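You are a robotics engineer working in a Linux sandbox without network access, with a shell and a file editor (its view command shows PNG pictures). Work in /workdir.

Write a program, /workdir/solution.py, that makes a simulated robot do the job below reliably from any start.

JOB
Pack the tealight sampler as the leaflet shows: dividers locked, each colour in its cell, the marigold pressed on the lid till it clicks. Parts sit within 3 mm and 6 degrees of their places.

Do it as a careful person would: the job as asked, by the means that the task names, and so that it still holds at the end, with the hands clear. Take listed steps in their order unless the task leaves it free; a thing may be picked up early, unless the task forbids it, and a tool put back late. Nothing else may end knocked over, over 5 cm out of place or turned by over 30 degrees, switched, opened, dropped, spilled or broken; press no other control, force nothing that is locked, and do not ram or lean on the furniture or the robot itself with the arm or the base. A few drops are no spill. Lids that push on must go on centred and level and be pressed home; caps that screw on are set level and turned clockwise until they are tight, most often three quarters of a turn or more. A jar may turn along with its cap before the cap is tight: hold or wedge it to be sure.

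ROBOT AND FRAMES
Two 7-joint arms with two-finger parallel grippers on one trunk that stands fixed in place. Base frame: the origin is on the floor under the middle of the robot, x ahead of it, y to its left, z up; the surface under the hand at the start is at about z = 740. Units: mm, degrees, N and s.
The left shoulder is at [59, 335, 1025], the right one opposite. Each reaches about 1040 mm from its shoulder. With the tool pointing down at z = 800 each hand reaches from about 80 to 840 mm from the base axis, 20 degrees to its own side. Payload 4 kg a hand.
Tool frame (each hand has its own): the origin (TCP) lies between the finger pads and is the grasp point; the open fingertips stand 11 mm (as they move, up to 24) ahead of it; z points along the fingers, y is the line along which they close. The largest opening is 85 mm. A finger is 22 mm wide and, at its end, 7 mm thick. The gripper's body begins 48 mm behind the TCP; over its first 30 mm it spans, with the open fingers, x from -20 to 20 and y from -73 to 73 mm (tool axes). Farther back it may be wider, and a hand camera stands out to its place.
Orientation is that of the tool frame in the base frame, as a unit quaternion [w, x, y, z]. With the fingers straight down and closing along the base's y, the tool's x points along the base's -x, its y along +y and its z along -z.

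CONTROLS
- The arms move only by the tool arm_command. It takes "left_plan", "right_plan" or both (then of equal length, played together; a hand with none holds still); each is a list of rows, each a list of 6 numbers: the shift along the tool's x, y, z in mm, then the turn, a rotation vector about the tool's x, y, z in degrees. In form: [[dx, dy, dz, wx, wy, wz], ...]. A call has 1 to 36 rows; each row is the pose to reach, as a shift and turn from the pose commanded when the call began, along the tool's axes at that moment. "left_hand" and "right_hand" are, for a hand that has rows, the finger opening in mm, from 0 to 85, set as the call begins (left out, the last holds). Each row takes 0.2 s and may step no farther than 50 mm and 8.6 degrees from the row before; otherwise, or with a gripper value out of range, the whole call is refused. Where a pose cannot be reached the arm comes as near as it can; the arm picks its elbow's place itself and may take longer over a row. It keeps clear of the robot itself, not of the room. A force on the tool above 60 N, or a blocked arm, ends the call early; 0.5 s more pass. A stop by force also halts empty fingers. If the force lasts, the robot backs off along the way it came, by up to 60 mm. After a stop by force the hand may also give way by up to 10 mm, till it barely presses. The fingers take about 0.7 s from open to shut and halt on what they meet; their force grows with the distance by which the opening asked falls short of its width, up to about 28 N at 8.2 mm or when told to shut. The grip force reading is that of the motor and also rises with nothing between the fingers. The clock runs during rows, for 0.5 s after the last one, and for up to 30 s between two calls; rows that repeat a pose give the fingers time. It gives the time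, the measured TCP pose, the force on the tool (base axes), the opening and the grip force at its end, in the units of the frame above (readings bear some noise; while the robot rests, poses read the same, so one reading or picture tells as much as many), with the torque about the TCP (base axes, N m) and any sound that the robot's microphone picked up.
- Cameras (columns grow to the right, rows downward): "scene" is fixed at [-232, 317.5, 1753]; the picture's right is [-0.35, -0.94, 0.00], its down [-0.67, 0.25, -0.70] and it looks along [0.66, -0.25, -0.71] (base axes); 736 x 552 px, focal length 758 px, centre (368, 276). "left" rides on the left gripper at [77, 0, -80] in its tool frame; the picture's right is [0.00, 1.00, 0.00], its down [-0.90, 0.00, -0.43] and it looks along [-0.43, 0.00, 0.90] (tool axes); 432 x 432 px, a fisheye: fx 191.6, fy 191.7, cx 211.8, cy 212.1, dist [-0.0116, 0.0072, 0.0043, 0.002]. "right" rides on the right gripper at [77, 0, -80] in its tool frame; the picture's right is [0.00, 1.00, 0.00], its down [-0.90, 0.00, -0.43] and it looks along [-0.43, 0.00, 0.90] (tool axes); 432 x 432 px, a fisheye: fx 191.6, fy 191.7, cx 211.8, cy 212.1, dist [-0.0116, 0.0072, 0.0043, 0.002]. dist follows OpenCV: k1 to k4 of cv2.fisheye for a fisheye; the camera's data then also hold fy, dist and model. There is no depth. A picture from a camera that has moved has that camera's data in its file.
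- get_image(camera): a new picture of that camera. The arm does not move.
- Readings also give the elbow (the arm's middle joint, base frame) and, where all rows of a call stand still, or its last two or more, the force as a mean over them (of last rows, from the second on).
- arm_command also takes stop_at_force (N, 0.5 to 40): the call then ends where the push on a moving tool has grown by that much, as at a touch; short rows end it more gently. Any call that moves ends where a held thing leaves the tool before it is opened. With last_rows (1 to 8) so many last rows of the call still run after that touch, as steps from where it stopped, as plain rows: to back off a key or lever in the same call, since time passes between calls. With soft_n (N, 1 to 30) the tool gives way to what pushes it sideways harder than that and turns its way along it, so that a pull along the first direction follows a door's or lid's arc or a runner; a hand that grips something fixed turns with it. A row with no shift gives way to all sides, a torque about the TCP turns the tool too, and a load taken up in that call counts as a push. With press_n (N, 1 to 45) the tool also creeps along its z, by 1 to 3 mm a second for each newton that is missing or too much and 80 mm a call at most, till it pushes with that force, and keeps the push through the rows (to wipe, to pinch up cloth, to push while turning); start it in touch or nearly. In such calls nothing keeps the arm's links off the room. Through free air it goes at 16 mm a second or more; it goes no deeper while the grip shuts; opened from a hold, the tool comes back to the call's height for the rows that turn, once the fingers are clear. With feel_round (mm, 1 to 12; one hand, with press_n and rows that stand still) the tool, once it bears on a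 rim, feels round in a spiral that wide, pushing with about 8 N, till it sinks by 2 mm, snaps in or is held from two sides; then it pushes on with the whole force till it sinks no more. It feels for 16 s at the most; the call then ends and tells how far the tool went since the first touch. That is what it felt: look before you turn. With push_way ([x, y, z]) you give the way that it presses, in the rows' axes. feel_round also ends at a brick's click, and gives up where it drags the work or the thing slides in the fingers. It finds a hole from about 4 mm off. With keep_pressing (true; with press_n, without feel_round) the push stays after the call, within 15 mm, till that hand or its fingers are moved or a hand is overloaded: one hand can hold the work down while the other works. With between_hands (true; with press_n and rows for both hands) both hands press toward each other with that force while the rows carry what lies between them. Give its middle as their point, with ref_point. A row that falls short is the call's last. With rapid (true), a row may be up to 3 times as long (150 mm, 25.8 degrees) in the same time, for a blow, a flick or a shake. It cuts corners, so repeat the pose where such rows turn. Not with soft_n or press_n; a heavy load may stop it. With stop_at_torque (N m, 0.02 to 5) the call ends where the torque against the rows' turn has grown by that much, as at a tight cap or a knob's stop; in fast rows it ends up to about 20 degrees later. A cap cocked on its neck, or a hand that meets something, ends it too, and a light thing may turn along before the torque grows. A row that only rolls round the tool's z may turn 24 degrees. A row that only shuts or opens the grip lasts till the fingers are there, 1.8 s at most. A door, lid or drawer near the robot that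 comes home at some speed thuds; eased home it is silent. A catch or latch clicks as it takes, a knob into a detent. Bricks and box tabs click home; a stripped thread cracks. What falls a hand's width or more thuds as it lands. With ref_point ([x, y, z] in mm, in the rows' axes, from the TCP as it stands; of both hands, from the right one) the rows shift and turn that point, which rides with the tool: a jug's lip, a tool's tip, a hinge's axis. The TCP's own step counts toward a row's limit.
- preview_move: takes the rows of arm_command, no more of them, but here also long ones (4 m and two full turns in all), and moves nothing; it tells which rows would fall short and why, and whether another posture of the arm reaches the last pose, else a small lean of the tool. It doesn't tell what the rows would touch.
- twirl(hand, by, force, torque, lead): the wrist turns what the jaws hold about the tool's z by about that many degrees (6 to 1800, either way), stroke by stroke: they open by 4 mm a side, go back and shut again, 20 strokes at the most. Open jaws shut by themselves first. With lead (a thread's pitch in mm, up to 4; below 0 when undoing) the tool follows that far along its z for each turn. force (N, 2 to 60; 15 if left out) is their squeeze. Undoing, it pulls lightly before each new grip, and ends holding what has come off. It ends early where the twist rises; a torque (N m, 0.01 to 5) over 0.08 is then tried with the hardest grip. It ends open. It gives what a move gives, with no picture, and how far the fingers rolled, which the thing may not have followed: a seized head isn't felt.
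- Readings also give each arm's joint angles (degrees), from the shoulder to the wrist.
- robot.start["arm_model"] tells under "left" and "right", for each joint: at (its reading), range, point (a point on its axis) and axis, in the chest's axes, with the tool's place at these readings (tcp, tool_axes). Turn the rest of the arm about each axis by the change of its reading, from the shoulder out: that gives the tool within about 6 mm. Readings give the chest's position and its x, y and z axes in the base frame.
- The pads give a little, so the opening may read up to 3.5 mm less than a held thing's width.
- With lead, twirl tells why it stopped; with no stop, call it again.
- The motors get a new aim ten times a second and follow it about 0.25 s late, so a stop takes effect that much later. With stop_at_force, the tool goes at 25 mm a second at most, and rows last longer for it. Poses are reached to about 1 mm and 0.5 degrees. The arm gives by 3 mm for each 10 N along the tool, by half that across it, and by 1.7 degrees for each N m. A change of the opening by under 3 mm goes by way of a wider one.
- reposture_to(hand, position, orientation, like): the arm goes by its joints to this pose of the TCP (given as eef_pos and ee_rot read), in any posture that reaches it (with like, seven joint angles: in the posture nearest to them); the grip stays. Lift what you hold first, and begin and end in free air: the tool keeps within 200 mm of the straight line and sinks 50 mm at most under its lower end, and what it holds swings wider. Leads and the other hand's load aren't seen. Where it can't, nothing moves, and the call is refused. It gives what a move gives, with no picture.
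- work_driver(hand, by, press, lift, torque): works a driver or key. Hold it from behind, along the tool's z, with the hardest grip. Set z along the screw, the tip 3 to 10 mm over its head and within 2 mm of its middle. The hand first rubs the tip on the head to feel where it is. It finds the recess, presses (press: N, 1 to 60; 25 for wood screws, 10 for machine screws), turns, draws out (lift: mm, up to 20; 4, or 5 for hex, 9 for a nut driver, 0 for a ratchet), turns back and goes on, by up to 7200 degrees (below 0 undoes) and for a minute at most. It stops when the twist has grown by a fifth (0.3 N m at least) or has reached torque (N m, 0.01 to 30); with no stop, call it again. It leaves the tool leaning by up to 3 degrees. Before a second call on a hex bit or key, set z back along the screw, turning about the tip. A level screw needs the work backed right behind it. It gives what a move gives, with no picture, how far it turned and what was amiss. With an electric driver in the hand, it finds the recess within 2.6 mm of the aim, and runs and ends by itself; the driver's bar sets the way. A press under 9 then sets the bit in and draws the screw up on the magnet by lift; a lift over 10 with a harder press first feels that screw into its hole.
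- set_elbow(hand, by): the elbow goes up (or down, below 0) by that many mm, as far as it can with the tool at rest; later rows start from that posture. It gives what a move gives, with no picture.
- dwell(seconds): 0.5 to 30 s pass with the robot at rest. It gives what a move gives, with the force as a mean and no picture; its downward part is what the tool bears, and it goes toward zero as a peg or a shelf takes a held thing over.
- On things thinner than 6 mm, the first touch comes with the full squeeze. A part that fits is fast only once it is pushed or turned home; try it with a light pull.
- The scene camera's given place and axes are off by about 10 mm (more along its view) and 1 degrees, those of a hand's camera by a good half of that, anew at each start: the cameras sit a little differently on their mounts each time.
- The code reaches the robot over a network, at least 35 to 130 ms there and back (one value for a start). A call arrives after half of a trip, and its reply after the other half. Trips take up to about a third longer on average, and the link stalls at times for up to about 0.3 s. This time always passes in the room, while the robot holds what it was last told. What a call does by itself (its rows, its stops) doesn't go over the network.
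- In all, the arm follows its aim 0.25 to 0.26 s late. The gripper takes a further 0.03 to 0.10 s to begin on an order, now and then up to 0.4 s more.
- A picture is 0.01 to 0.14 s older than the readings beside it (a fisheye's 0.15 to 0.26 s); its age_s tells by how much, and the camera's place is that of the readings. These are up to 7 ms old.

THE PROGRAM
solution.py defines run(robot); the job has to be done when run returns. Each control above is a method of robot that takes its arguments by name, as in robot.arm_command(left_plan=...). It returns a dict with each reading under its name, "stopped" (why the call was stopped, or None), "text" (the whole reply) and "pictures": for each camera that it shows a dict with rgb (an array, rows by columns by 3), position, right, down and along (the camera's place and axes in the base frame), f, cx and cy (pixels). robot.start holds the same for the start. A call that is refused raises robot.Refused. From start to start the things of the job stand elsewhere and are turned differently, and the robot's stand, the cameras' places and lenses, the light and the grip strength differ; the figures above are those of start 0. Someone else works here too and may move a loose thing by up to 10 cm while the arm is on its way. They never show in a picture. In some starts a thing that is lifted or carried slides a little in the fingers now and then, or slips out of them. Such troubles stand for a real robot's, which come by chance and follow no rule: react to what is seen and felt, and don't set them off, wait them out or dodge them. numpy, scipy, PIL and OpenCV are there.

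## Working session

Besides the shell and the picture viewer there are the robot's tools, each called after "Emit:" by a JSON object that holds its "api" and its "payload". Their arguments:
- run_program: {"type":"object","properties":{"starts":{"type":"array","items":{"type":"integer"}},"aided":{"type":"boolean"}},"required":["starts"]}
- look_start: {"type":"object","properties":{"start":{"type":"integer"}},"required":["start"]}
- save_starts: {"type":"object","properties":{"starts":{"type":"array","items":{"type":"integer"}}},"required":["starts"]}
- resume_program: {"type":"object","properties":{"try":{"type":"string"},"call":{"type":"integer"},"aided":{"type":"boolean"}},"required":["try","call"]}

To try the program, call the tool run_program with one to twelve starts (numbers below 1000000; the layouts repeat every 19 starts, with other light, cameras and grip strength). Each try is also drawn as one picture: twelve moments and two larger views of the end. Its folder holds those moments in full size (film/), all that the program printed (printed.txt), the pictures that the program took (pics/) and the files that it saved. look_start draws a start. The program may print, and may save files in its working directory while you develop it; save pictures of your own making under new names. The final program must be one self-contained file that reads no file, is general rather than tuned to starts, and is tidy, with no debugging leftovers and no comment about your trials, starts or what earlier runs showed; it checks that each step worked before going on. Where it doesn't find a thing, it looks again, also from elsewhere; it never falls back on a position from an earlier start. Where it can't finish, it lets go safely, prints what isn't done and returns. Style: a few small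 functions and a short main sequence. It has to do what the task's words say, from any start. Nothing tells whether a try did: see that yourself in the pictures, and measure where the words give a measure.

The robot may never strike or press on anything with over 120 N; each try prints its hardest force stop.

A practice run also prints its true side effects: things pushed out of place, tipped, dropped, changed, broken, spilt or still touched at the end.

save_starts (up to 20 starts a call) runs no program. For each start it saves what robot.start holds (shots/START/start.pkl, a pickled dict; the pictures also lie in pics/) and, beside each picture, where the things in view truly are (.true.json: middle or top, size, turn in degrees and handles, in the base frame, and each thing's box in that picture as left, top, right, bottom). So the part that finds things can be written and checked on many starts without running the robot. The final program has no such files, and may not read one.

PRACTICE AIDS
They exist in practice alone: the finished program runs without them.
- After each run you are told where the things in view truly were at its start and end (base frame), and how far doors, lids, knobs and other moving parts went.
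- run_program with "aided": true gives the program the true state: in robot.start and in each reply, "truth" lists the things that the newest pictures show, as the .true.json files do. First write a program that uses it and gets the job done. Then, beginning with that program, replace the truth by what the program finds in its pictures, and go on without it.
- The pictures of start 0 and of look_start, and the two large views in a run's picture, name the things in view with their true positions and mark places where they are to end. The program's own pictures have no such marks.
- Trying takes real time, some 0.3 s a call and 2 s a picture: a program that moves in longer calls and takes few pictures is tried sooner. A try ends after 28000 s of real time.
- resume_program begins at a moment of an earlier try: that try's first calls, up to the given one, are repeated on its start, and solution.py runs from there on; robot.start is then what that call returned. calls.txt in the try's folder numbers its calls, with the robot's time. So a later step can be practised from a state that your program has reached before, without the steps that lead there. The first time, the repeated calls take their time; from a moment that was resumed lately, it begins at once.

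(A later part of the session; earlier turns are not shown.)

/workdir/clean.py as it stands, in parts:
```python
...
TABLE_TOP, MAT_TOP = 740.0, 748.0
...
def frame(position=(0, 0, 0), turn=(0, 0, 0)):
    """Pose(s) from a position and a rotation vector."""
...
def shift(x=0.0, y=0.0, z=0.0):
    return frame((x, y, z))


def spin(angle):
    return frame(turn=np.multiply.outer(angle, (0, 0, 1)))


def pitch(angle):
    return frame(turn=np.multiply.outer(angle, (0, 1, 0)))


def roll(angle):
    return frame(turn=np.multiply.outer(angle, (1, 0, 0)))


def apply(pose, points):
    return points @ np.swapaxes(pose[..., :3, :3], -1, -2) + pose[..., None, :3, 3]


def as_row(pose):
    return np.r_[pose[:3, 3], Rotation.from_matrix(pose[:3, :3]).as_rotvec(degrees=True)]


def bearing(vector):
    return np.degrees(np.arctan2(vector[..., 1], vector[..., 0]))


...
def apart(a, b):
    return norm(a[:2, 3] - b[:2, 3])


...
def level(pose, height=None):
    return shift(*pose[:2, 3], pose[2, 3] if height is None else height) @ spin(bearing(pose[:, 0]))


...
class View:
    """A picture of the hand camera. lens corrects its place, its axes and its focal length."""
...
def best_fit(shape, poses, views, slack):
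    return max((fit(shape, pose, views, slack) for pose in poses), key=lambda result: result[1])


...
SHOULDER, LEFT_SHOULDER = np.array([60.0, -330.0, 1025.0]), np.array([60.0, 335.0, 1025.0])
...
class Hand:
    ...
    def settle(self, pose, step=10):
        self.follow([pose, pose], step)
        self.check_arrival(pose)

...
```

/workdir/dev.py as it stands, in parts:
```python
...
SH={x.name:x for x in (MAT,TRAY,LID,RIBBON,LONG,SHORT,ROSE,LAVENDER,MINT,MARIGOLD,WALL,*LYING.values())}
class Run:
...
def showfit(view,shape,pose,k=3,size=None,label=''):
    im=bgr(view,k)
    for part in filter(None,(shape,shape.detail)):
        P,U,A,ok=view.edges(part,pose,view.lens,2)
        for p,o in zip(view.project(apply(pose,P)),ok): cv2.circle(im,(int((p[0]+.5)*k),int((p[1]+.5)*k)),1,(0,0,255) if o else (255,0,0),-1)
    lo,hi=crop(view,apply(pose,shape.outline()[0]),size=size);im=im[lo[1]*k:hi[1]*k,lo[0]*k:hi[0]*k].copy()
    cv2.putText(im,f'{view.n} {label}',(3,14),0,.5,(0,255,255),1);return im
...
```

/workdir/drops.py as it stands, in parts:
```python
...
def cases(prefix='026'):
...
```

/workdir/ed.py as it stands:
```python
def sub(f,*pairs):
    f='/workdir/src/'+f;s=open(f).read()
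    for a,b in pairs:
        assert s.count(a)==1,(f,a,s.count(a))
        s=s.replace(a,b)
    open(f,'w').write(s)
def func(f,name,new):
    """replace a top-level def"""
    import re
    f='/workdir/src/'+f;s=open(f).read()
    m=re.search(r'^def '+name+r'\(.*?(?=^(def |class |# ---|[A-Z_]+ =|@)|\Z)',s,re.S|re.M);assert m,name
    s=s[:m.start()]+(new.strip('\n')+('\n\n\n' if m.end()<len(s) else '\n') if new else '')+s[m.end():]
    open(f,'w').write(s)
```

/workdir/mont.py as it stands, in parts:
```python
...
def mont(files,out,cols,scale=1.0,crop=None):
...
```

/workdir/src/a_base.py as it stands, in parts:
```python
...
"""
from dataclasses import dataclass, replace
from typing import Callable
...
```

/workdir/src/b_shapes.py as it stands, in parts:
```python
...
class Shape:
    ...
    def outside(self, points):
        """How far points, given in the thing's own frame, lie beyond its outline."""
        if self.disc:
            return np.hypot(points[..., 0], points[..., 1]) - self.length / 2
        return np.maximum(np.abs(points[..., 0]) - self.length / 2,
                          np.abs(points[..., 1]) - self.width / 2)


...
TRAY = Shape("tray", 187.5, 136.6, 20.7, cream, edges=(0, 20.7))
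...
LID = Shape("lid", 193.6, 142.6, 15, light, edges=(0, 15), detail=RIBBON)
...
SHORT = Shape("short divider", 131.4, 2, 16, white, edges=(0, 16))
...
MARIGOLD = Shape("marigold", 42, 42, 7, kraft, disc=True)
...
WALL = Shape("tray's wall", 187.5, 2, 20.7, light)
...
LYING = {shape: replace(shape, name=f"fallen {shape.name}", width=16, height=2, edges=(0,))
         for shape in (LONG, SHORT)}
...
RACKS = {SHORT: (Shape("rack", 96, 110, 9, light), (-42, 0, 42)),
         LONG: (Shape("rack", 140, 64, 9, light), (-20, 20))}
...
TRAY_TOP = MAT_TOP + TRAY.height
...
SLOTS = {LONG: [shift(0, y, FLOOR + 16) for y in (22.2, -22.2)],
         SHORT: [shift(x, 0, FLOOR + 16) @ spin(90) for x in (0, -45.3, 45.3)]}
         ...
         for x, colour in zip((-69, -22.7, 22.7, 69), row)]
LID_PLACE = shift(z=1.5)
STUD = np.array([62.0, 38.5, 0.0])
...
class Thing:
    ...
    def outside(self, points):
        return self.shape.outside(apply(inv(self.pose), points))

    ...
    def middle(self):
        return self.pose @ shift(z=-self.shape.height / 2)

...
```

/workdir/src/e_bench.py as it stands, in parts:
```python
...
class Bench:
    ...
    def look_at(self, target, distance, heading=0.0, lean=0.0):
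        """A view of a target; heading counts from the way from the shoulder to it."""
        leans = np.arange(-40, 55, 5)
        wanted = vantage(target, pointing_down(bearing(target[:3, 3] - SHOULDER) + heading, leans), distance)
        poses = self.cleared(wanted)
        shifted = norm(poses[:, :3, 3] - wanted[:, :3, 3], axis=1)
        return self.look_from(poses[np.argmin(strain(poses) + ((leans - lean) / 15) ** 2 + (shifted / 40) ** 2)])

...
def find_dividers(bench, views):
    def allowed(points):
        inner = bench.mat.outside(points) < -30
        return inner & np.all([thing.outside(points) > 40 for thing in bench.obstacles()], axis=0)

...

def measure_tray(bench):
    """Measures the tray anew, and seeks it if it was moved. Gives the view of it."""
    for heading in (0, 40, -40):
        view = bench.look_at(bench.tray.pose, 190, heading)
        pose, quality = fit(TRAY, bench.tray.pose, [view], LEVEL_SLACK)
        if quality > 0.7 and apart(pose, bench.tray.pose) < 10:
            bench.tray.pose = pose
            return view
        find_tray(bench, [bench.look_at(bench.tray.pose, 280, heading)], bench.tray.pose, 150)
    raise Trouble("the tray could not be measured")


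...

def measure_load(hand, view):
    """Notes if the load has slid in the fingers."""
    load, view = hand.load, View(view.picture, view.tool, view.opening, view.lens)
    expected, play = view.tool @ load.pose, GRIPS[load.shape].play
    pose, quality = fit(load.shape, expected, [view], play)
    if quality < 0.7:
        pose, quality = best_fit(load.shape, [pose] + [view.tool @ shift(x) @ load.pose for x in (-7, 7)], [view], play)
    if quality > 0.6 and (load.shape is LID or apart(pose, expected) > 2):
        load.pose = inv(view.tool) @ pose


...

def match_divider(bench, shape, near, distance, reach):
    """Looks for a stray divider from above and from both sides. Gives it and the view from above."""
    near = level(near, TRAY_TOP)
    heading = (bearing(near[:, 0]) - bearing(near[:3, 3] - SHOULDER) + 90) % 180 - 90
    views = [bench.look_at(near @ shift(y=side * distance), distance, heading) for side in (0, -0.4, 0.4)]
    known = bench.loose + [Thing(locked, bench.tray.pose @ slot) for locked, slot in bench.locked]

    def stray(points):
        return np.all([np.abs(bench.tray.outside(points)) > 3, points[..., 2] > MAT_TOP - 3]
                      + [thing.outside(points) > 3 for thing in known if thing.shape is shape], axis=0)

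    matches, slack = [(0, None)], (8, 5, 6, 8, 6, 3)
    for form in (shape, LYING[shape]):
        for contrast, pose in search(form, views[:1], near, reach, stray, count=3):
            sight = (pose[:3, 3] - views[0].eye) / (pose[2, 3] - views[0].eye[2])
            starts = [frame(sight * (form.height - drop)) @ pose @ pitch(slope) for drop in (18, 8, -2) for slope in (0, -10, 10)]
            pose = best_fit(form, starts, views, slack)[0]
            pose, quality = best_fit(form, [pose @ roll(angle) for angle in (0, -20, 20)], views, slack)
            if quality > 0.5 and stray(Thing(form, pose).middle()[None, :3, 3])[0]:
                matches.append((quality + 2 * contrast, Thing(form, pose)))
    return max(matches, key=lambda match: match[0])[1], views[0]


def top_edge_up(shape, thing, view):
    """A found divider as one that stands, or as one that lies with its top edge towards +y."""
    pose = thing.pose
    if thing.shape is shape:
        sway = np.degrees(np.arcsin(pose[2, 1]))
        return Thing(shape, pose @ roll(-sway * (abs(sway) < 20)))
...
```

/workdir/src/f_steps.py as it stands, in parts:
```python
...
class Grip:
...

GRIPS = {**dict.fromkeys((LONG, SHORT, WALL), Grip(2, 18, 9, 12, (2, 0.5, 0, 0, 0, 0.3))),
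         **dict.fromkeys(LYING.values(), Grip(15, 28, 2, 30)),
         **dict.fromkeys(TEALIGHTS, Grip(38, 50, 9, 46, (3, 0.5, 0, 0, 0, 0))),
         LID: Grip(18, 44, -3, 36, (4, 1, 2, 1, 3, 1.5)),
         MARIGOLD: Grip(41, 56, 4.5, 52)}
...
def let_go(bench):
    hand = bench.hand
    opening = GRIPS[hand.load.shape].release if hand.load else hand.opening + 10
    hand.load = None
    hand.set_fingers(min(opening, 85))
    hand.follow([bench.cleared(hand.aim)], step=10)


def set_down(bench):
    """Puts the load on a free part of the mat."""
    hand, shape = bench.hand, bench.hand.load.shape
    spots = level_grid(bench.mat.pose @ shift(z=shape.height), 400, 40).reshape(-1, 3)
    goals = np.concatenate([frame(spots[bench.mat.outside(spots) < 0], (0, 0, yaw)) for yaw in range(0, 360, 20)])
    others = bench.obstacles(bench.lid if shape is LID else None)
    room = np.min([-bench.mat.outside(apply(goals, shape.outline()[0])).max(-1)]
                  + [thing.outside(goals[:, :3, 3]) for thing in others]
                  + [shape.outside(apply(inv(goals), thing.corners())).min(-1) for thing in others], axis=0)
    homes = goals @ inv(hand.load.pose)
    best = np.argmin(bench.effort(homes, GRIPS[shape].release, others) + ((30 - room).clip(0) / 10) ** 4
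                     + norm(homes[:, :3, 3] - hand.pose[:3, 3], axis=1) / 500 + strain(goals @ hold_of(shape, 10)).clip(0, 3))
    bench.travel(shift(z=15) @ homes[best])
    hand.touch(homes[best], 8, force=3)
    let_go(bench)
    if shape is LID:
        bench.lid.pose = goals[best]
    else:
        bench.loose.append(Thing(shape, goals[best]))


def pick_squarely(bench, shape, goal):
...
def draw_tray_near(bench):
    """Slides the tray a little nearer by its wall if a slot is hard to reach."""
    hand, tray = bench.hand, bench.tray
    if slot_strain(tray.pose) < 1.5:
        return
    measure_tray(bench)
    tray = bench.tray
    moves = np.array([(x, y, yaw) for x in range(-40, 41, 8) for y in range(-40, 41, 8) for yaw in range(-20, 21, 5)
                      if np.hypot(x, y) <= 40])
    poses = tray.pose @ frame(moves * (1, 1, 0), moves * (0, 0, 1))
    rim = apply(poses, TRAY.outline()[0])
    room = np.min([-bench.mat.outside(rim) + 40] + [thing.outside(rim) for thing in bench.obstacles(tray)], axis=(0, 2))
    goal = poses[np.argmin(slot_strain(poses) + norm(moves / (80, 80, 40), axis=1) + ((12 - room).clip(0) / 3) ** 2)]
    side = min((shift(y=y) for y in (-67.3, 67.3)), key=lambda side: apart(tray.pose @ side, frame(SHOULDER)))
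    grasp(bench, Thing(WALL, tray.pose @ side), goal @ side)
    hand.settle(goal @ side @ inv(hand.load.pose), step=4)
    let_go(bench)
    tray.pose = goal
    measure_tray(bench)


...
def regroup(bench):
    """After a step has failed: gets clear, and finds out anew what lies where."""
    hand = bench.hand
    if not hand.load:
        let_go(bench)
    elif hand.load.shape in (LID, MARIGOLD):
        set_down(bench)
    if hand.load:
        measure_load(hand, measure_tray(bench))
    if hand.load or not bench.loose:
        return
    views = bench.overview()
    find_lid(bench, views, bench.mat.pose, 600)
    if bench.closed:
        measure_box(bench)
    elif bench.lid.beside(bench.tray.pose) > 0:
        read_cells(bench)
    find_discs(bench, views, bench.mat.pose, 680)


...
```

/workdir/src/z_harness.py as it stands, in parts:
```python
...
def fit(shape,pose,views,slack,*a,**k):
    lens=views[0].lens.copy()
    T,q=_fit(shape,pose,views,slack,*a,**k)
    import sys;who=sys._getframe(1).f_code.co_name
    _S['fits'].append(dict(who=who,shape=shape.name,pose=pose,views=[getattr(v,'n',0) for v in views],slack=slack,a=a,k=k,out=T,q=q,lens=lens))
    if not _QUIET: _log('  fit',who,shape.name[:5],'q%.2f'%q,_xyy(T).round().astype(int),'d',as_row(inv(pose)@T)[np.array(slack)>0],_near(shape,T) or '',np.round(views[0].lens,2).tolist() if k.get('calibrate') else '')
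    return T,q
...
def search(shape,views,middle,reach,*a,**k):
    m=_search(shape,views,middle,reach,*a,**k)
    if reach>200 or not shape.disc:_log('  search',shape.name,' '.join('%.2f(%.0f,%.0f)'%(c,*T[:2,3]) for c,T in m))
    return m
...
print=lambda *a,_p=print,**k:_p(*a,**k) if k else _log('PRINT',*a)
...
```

```bash
cd /workdir; cat > p.py <<'E'
from ed import *
sub('src/e_bench.py',("thing.outside(points) > 40 for","thing.outside(points) > 28 for"))
func('src/e_bench.py','measure_load','''def slid(pose, length):
    """The pose, shifted lengthwise by up to a third of that length."""
    count = int(length / 21)
    return frame(np.outer(np.arange(-count, count + 1) * 7, pose[:3, 0])) @ pose


def measure_load(hand, view):
    """Notes if the load has slid in the fingers. Tells whether it shows plainly."""
    load, view = hand.load, View(view.picture, view.tool, view.opening, view.lens)
    expected = view.tool @ load.pose
    starts = slid(view.tool, 42 if load.shape is LID else load.shape.length) @ load.pose
    pose, quality = best_fit(load.shape, starts, [view], GRIPS[load.shape].play)
    if quality > 0.6 and (load.shape is LID or apart(pose, expected) > 2):
        load.pose = inv(view.tool) @ pose
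    return quality > 0.6
''')
func('src/e_bench.py','match_divider','''def match_divider(bench, shape, near, distance, reach):
    """Looks for a stray divider from above and from both sides. Gives it and the view from above."""
    near, tray = level(near, TRAY_TOP), bench.tray.pose
    heading = (bearing(near[:, 0]) - bearing(near[:3, 3] - SHOULDER) + 90) % 180 - 90
    views = [bench.look_at(near @ shift(y=side * distance), distance, heading) for side in (0, -0.4, 0.4)]
    known = [thing for thing in bench.loose if thing.shape is shape]
    known += [Thing(shape, tray @ slot) for locked, slot in bench.locked if locked is shape]
    known += [Thing(WALL, tray @ side) for side in SIDES]

    def stray(thing):
        ends = apply(thing.middle(), np.outer((-0.5, 0.5), (shape.length, 0, 0)))
        offsets = [apply(inv(other.middle()), ends) for other in known]
        return ends[:, 2].mean() > MAT_TOP - 9 and all(
            norm(offset[:, 1:], axis=1).max() > 5 or abs(offset[:, 0].mean()) > shape.length for offset in offsets)

    matches, slack = [(0, None)], (8, 5, 6, 8, 6, 3)
    for form in (shape, LYING[shape]):
        for contrast, pose in search(form, views[:1], near, reach, count=3,
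                                     allowed=lambda points: np.min([thing.outside(points) for thing in known], axis=0) > 3):
            sight = (pose[:3, 3] - views[0].eye) / (pose[2, 3] - views[0].eye[2])
            starts = [frame(sight * (form.height - drop)) @ pose @ pitch(slope) for drop in (18, 8, -2) for slope in (0, -10, 10)]
            pose = best_fit(form, starts, views, slack)[0]
            pose, quality = best_fit(form, [pose @ roll(angle) for angle in (0, -20, 20)], views, slack)
            if quality > 0.5 and stray(Thing(form, pose)):
                pose, quality = best_fit(form, slid(pose, 2 * form.length)[::2], views, slack)
                matches.append((quality + 2 * contrast, Thing(form, pose)))
    return max(matches, key=lambda match: match[0])[1], views[0]
''')
sub('src/b_shapes.py',("LID_PLACE = shift(z=1.5)","SIDES = [shift(y=y) for y in (-67.3, 67.3)] + [shift(x) @ spin(90) for x in (-92.7, 92.7)]\nLID_PLACE = shift(z=1.5)"))
sub('src/f_steps.py',("side = min((shift(y=y) for y in (-67.3, 67.3)), key","side = min(SIDES[:2], key"),
("    measure_tray(bench)\n    tray = bench.tray\n","    measure_tray(bench)\n"),
("Grip(2, 18, 9, 12,","Grip(2, 15, 9, 12,"),
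("""    elif hand.load.shape in (LID, MARIGOLD):
        set_down(bench)
    if hand.load:
        measure_load(hand, measure_tray(bench))
""","""    elif hand.load.shape in (LID, MARIGOLD) or not measure_load(hand, measure_tray(bench)):
        set_down(bench)
"""))
E
python3 p.py; cat > t16.py <<'E'
from dev import *
from types import SimpleNamespace as NS
for run,n in (('027_start26',343),('027_start29',320)):
    R=Run(run);v=R.view(n);h=NS(load=v.load);p0=v.load.pose.copy();t=time.time()
    load=h.load;w=View(v.picture,v.tool,v.opening,v.lens)
    for s in slid(v.tool,load.shape.length)@load.pose:
        T,q=fit(load.shape,s,[w],GRIPS[load.shape].play);print('%.0f:%.2f'%(as_row(inv(v.tool@p0)@T)[0],q),end=' ')
    print(measure_load(h,v),as_row(inv(p0)@h.load.pose),time.time()-t)
E
python3 t16.py
cat > t17.py <<'E'
from drops import *
from types import SimpleNamespace as NS
from concurrent.futures import ProcessPoolExecutor
C=cases()
for run,ns,tr in (('027_start26',(327,329,331),319),('027_start29',(305,307,309),297)):
    R=Run(run);views=[R.view(n) for n in ns];tray=[f for f in R.fits if f['views']==[tr] and f['who']=='measure_tray'][-1]['out']
    t=max((t for t in views[0].truth if t['name']=='short divider'),key=lambda t:t['centre'][2])
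    C.append(dict(views=views,shape=SHORT,tray=tray,loose=[],locked=4,fallen=[],true=t,near=frame(t['centre'])@spin(t['yaw'])@shift(-30)))
def job(i):
    c=C[i];t0=time.time();it=iter(c['views']);shape=c['shape']
    b=NS(tray=Thing(TRAY,c['tray']),loose=[Thing(SH[n],p) for n,p in c['loose'] if n in SH],locked=[(s,x) for s,ss in SLOTS.items() for x in ss][:c['locked']],look_at=lambda *a:next(it))
    th,v=match_divider(b,shape,c['near'],190,110);tr=c['true']
    if not th: return f"{i} none"
    e=(np.array(tr['centre'])-th.middle()[:3,3])@level(th.pose)[:3,:3]
    other=min([norm(th.middle()[:3,3]-f) for f in c['fallen']]+[99])
    return f"{i}{shape.name[0]} t{tr['tilt']} {th.shape.name[0]} e{e.round().astype(int)}{' (earlier one)' if other<4 else ''} {time.time()-t0:.0f}s"
if __name__=='__main__':
    with ProcessPoolExecutor(2) as ex: print(' | '.join(ex.map(job,range(len(C)))))
E
OMP_NUM_THREADS=1 timeout 560 python3 t17.py
```

```text
0l t0 l e[0 0 0] 11s | 1s t91 f e[0 0 1] 11s | 2s t0 s e[ 0 -1  0] 11s | 3s t0 s e[0 0 0] 11s | 4l t8 l e[0 1 1] 11s | 5l t2 l e[1 1 1] 11s | 6s t90 f e[0 0 0] 11s | 7s t0 s e[0 1 0] 12s | 8s t90 f e[-21  23   0] 11s | 9s t90 f e[ 0 -1  1] 11s | 10s t96 f e[0 0 1] 12s | 11l t0 l e[0 1 0] 11s | 12l t0 l e[0 0 1] 12s | 13s t6 s e[26 -1  3] 11s | 14s t90 f e[34 18  0] 12s | 15s t0 s e[ 0 -1  0] 12s | 16l t0 l e[ 0 -1  0] 11s | 17l t0 l e[-1 -1  0] 11s | 18s t8 s e[39  8  5] 12s | 19s t17 s e[0 0 1] 11s | 20s t1 s e[0 0 1] 10s | 21s t7 s e[-1  0  1] 11s | 22s t7 s e[-2 -1  1] 11s | 23s t32 s e[0 3 1] 11s | 24s t6 s e[0 1 0] 11s | 25l t0 l e[0 0 1] 11s | 26l t6 l e[-17 -84  14] (earlier one) 12s | 27s t23 s e[-1  1  2] 11s | 28s t0 s e[0 2 0] 11s | 29s t7 s e[19 73  9] (earlier one) 11s | 30s t0 s e[0 1 0] 11s | 31s t94 f e[-1  0  0] 10s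 | 32s t1 s e[0 0 0] 11s | 33s t3 s e[-56   4   0] (earlier one) 11s | 34s t1 s e[57 -2 -2] 10s | 35s t1 s e[54 -2 -1] 10sTraceback (most recent call last):
  File "/workdir/p.py", line 2, in <module>
    sub('src/e_bench.py',("thing.outside(points) > 40 for","thing.outside(points) > 28 for"))
    ~~~^^^^^^^^^^^^^^^^^^^^^^^^^^^^^^^^^^^^^^^^^^^^^^^^^^^^^^^^^^^^^^^^^^^^^^^^^^^^^^^^^^^^^^
  File "/workdir/ed.py", line 2, in sub
    f='/workdir/src/'+f;s=open(f).read()
                          ~~~~^^^
FileNotFoundError: [Errno 2] No such file or directory: '/workdir/src/src/e_bench.py'
Traceback (most recent call last):
  File "/workdir/t16.py", line 6, in <module>
    for s in slid(v.tool,load.shape.length)@load.pose:
             ^^^^
NameError: name 'slid' is not defined. Did you mean: 'slice'?
```

```bash
cd /workdir; sed -i "s#'src/#'#g" p.py; python3 p.py; python3 t16.py; OMP_NUM_THREADS=1 timeout 560 python3 t17.py
```

```text
39:0.00 33:0.00 26:0.00 20:0.00 13:0.00 12:0.47 4:0.46 -7:0.31 -13:0.29 -20:0.39 -19:0.41 -41:0.37 -40:0.31 False [-0.  0.  0.  0.  0. -0.] 0.6471731662750244
-42:0.00 -35:0.00 -28:0.71 -21:0.76 -14:0.80 -7:0.83 -0:0.85 7:0.86 14:0.88 21:0.88 28:0.90 35:0.91 42:0.91 True [41.99 -0.24  0.    0.   -0.   -0.07] 0.7880911827087402
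0l t0 l e[0 0 0] 20s | 1s t91 f e[0 0 1] 20s | 2s t0 s e[ 0 -1  0] 23s | 3s t0 s e[0 0 0] 23s | 4l t8 l e[13  1 -1] 19s | 5l t2 l e[1 1 1] 19s | 6s t90 f e[0 0 0] 17s | 7s t0 s e[1 1 0] 21s | 8s t90 f e[-21  23   0] 17s | 9s t90 f e[ 0 -1  1] 14s | 10s t96 f e[0 0 1] 19s | 11l t0 l e[0 1 0] 21s | 12l t0 l e[0 0 0] 18s | 13s t6 s e[ 1 -2  0] 19s | 14s t90 f e[34 18  0] 23s | 15s t0 s e[ 0 -1  0] 23s | 16l t0 l e[ 0 -1  0] 14s | 17l t0 l e[-1  0  0] 21s | 18s t8 s e[39  8  5] 16s | 19s t17 s e[0 0 1] 15s | 20s t1 s e[-2  0  0] 13s | 21s t7 s e[-1  0  1] 15s | 22s t7 s e[-1 -1  1] 17s | 23s t32 f e[0 1 0] 21s | 24s t6 s e[0 1 0] 12s | 25l t0 l e[0 0 1] 20s | 26l t6 l e[-17 -84  13] (earlier one) 20s | 27s t23 s e[-1  1  2] 19s | 28s t0 s e[0 1 0] 18s | 29s t7 s e[19 74  9] (earlier one) 24s | 30s t0 s e[0 1 0] 24s | 31s t94 f e[-1  0  0] 20s | 32s t1 s e[0 0 0] 18s | 33s t3 s e[-56   4   0] (earlier one) 17s | 34s t1 s e[ 0  0 -1] 17s | 35s t1 s e[-1  0  0] 15s
```

```bash
cd /workdir; cat > t18.py <<'E'
from t17 import *
def job2(i):
    c=C[i];it=iter(c['views']);shape=c['shape']
    b=NS(tray=Thing(TRAY,c['tray']),loose=[Thing(SH[n],p) for n,p in c['loose'] if n in SH],locked=[(s,x) for s,ss in SLOTS.items() for x in ss][:c['locked']],look_at=lambda *a:next(it))
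    th,v=match_divider(b,shape,c['near'],190,110)
    out=[]
    for v in c['views'][:2]:
        im=showfit(v,th.shape,th.pose,k=2,size=(190,230),label=str(i));out.append(im)
    return out
if __name__=='__main__':
    with ProcessPoolExecutor(2) as ex: mont(sum(ex.map(job2,(4,8,14,18)),[]),'m.png',4,1)
E
OMP_NUM_THREADS=1 python3 t18.py
```

```text
(no output)
```

View /workdir/m.png

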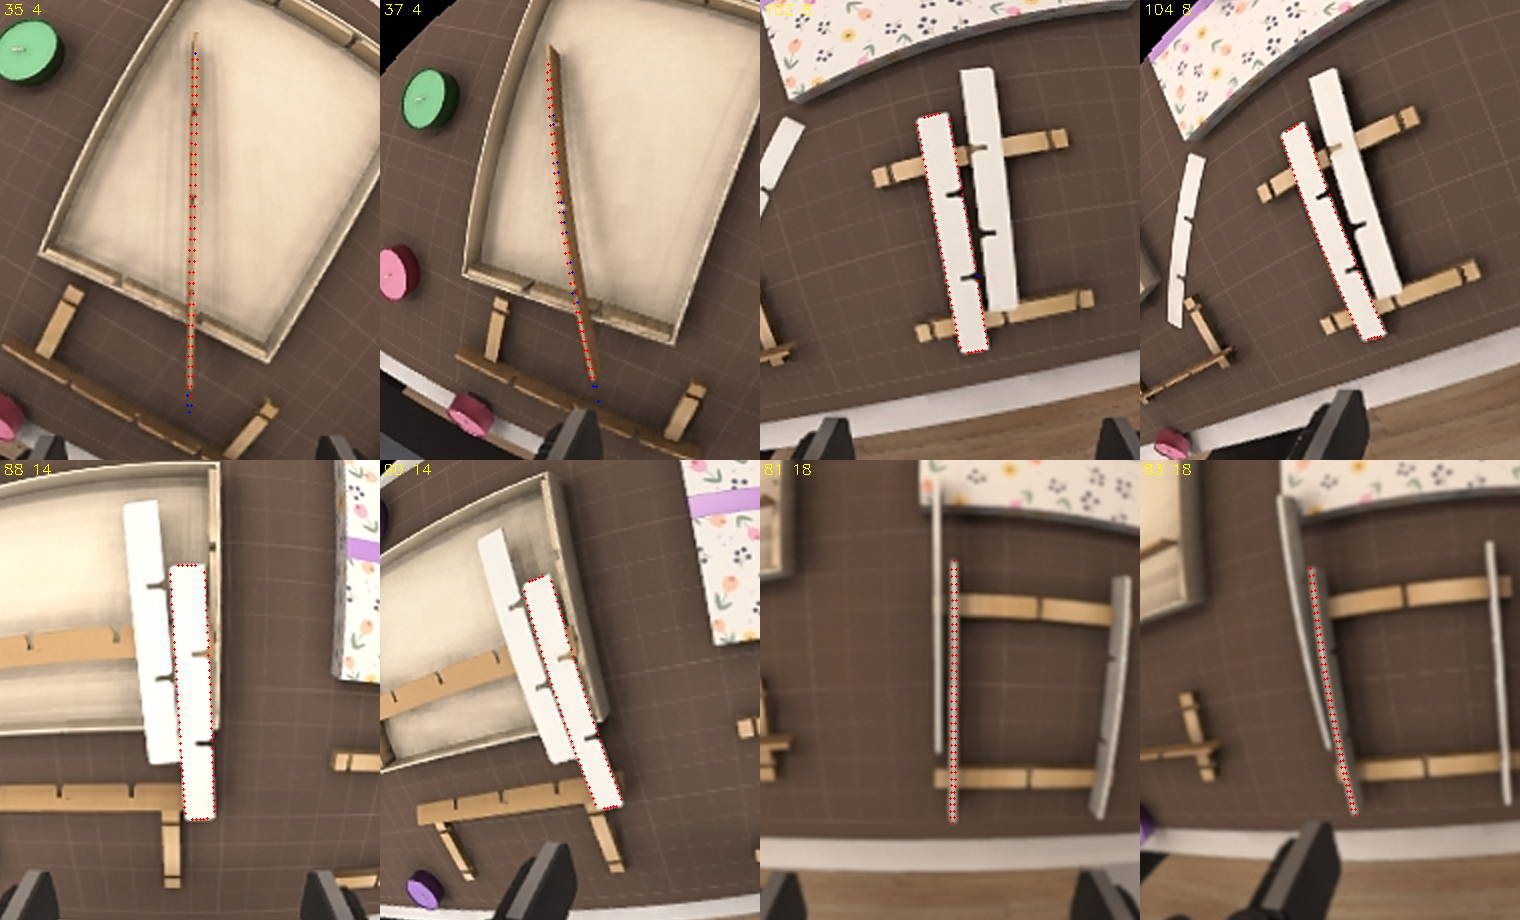

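```bash
cd /workdir; cat > p.py <<'E'
from ed import *
s=open('src/e_bench.py').read();a=s.index('def slid(');b=s.index('def measure_load(');open('src/e_bench.py','w').write(s[:a]+s[b:])
sub('e_bench.py',("    starts = slid(view.tool, 42 if load.shape is LID else load.shape.length) @ load.pose\n",
"    reach = 56 if load.shape in RACKS else 7\n    starts = [view.tool @ shift(x) @ load.pose for x in range(-reach, reach + 1, 7)]\n"),
("best_fit(form, slid(pose, 2 * form.length)[::2], views, slack)","best_fit(form, [pose @ shift(x) for x in range(-56, 57, 14)], views, slack)"))
sub('f_steps.py',("elif hand.load.shape in (LID, MARIGOLD) or not","elif hand.load.shape not in (*RACKS, *TEALIGHTS) or not"),
("""        bench.lid.pose = goals[best]
    else:
        bench.loose.append(Thing(shape, goals[best]))""","""        bench.lid.pose = goals[best]
    elif shape.disc:
        bench.loose.append(Thing(shape, goals[best]))
    else:
        hand.lost = Thing(shape, goals[best])"""))
E
python3 p.py; ./build.sh; grep -n "WALL" src/*.py | cut -c1-150; cat sm.sh build.sh
```

```text
1324 clean.py
src/b_shapes.py:84:WALL = Shape("tray's wall", 187.5, 2, 20.7, light)
src/e_bench.py:325:    known += [Thing(WALL, tray @ side) for side in SIDES]
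src/f_steps.py:14:GRIPS = {**dict.fromkeys((LONG, SHORT, WALL), Grip(2, 15, 9, 12, (2, 0.5, 0, 0, 0, 0.3))),
src/f_steps.py:54:    ignored = (thing, bench.tray, *bench.racks) if shape in (WALL, LONG, SHORT, *LYING.values()) else (thing,)
src/f_steps.py:265:    grasp(bench, Thing(WALL, tray.pose @ side), goal @ side)
#!/bin/bash
for d in /workdir/runs/$1*; do echo "== $d $(tail -1 $d/calls.txt)"; grep -aE "CRASH|Done|TROUBLE|SKIP|TRUTH|STOP|HEARD|NOTE" $d/log.txt | cut -c1-${2:-170} | uniq -f2 | head -${3:-14}; grep -a -v Trouble $d/printed.txt | tail -4 | cut -c1-200; done
#!/bin/bash
cd /workdir; cat src/[a-g]_*.py > clean.py
if [ "$1" = clean ]; then cp clean.py solution.py; else cat clean.py src/z_harness.py $1 > solution.py; fi
python3 -m py_compile solution.py; wc -l clean.py
```

```bash
cd /workdir; cat > p.py <<'E'
from ed import *
sub('f_steps.py',("""    hand.settle(goal @ side @ inv(hand.load.pose), step=4)
    let_go(bench)
""","""    with suppress(Trouble):
        hand.settle(goal @ side @ inv(hand.load.pose), step=4)
    let_go(bench)
"""))
sub('a_base.py',("from dataclasses","from contextlib import suppress\nfrom dataclasses"))
E
python3 p.py; ./build.sh
```

```text
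1326 clean.py
```

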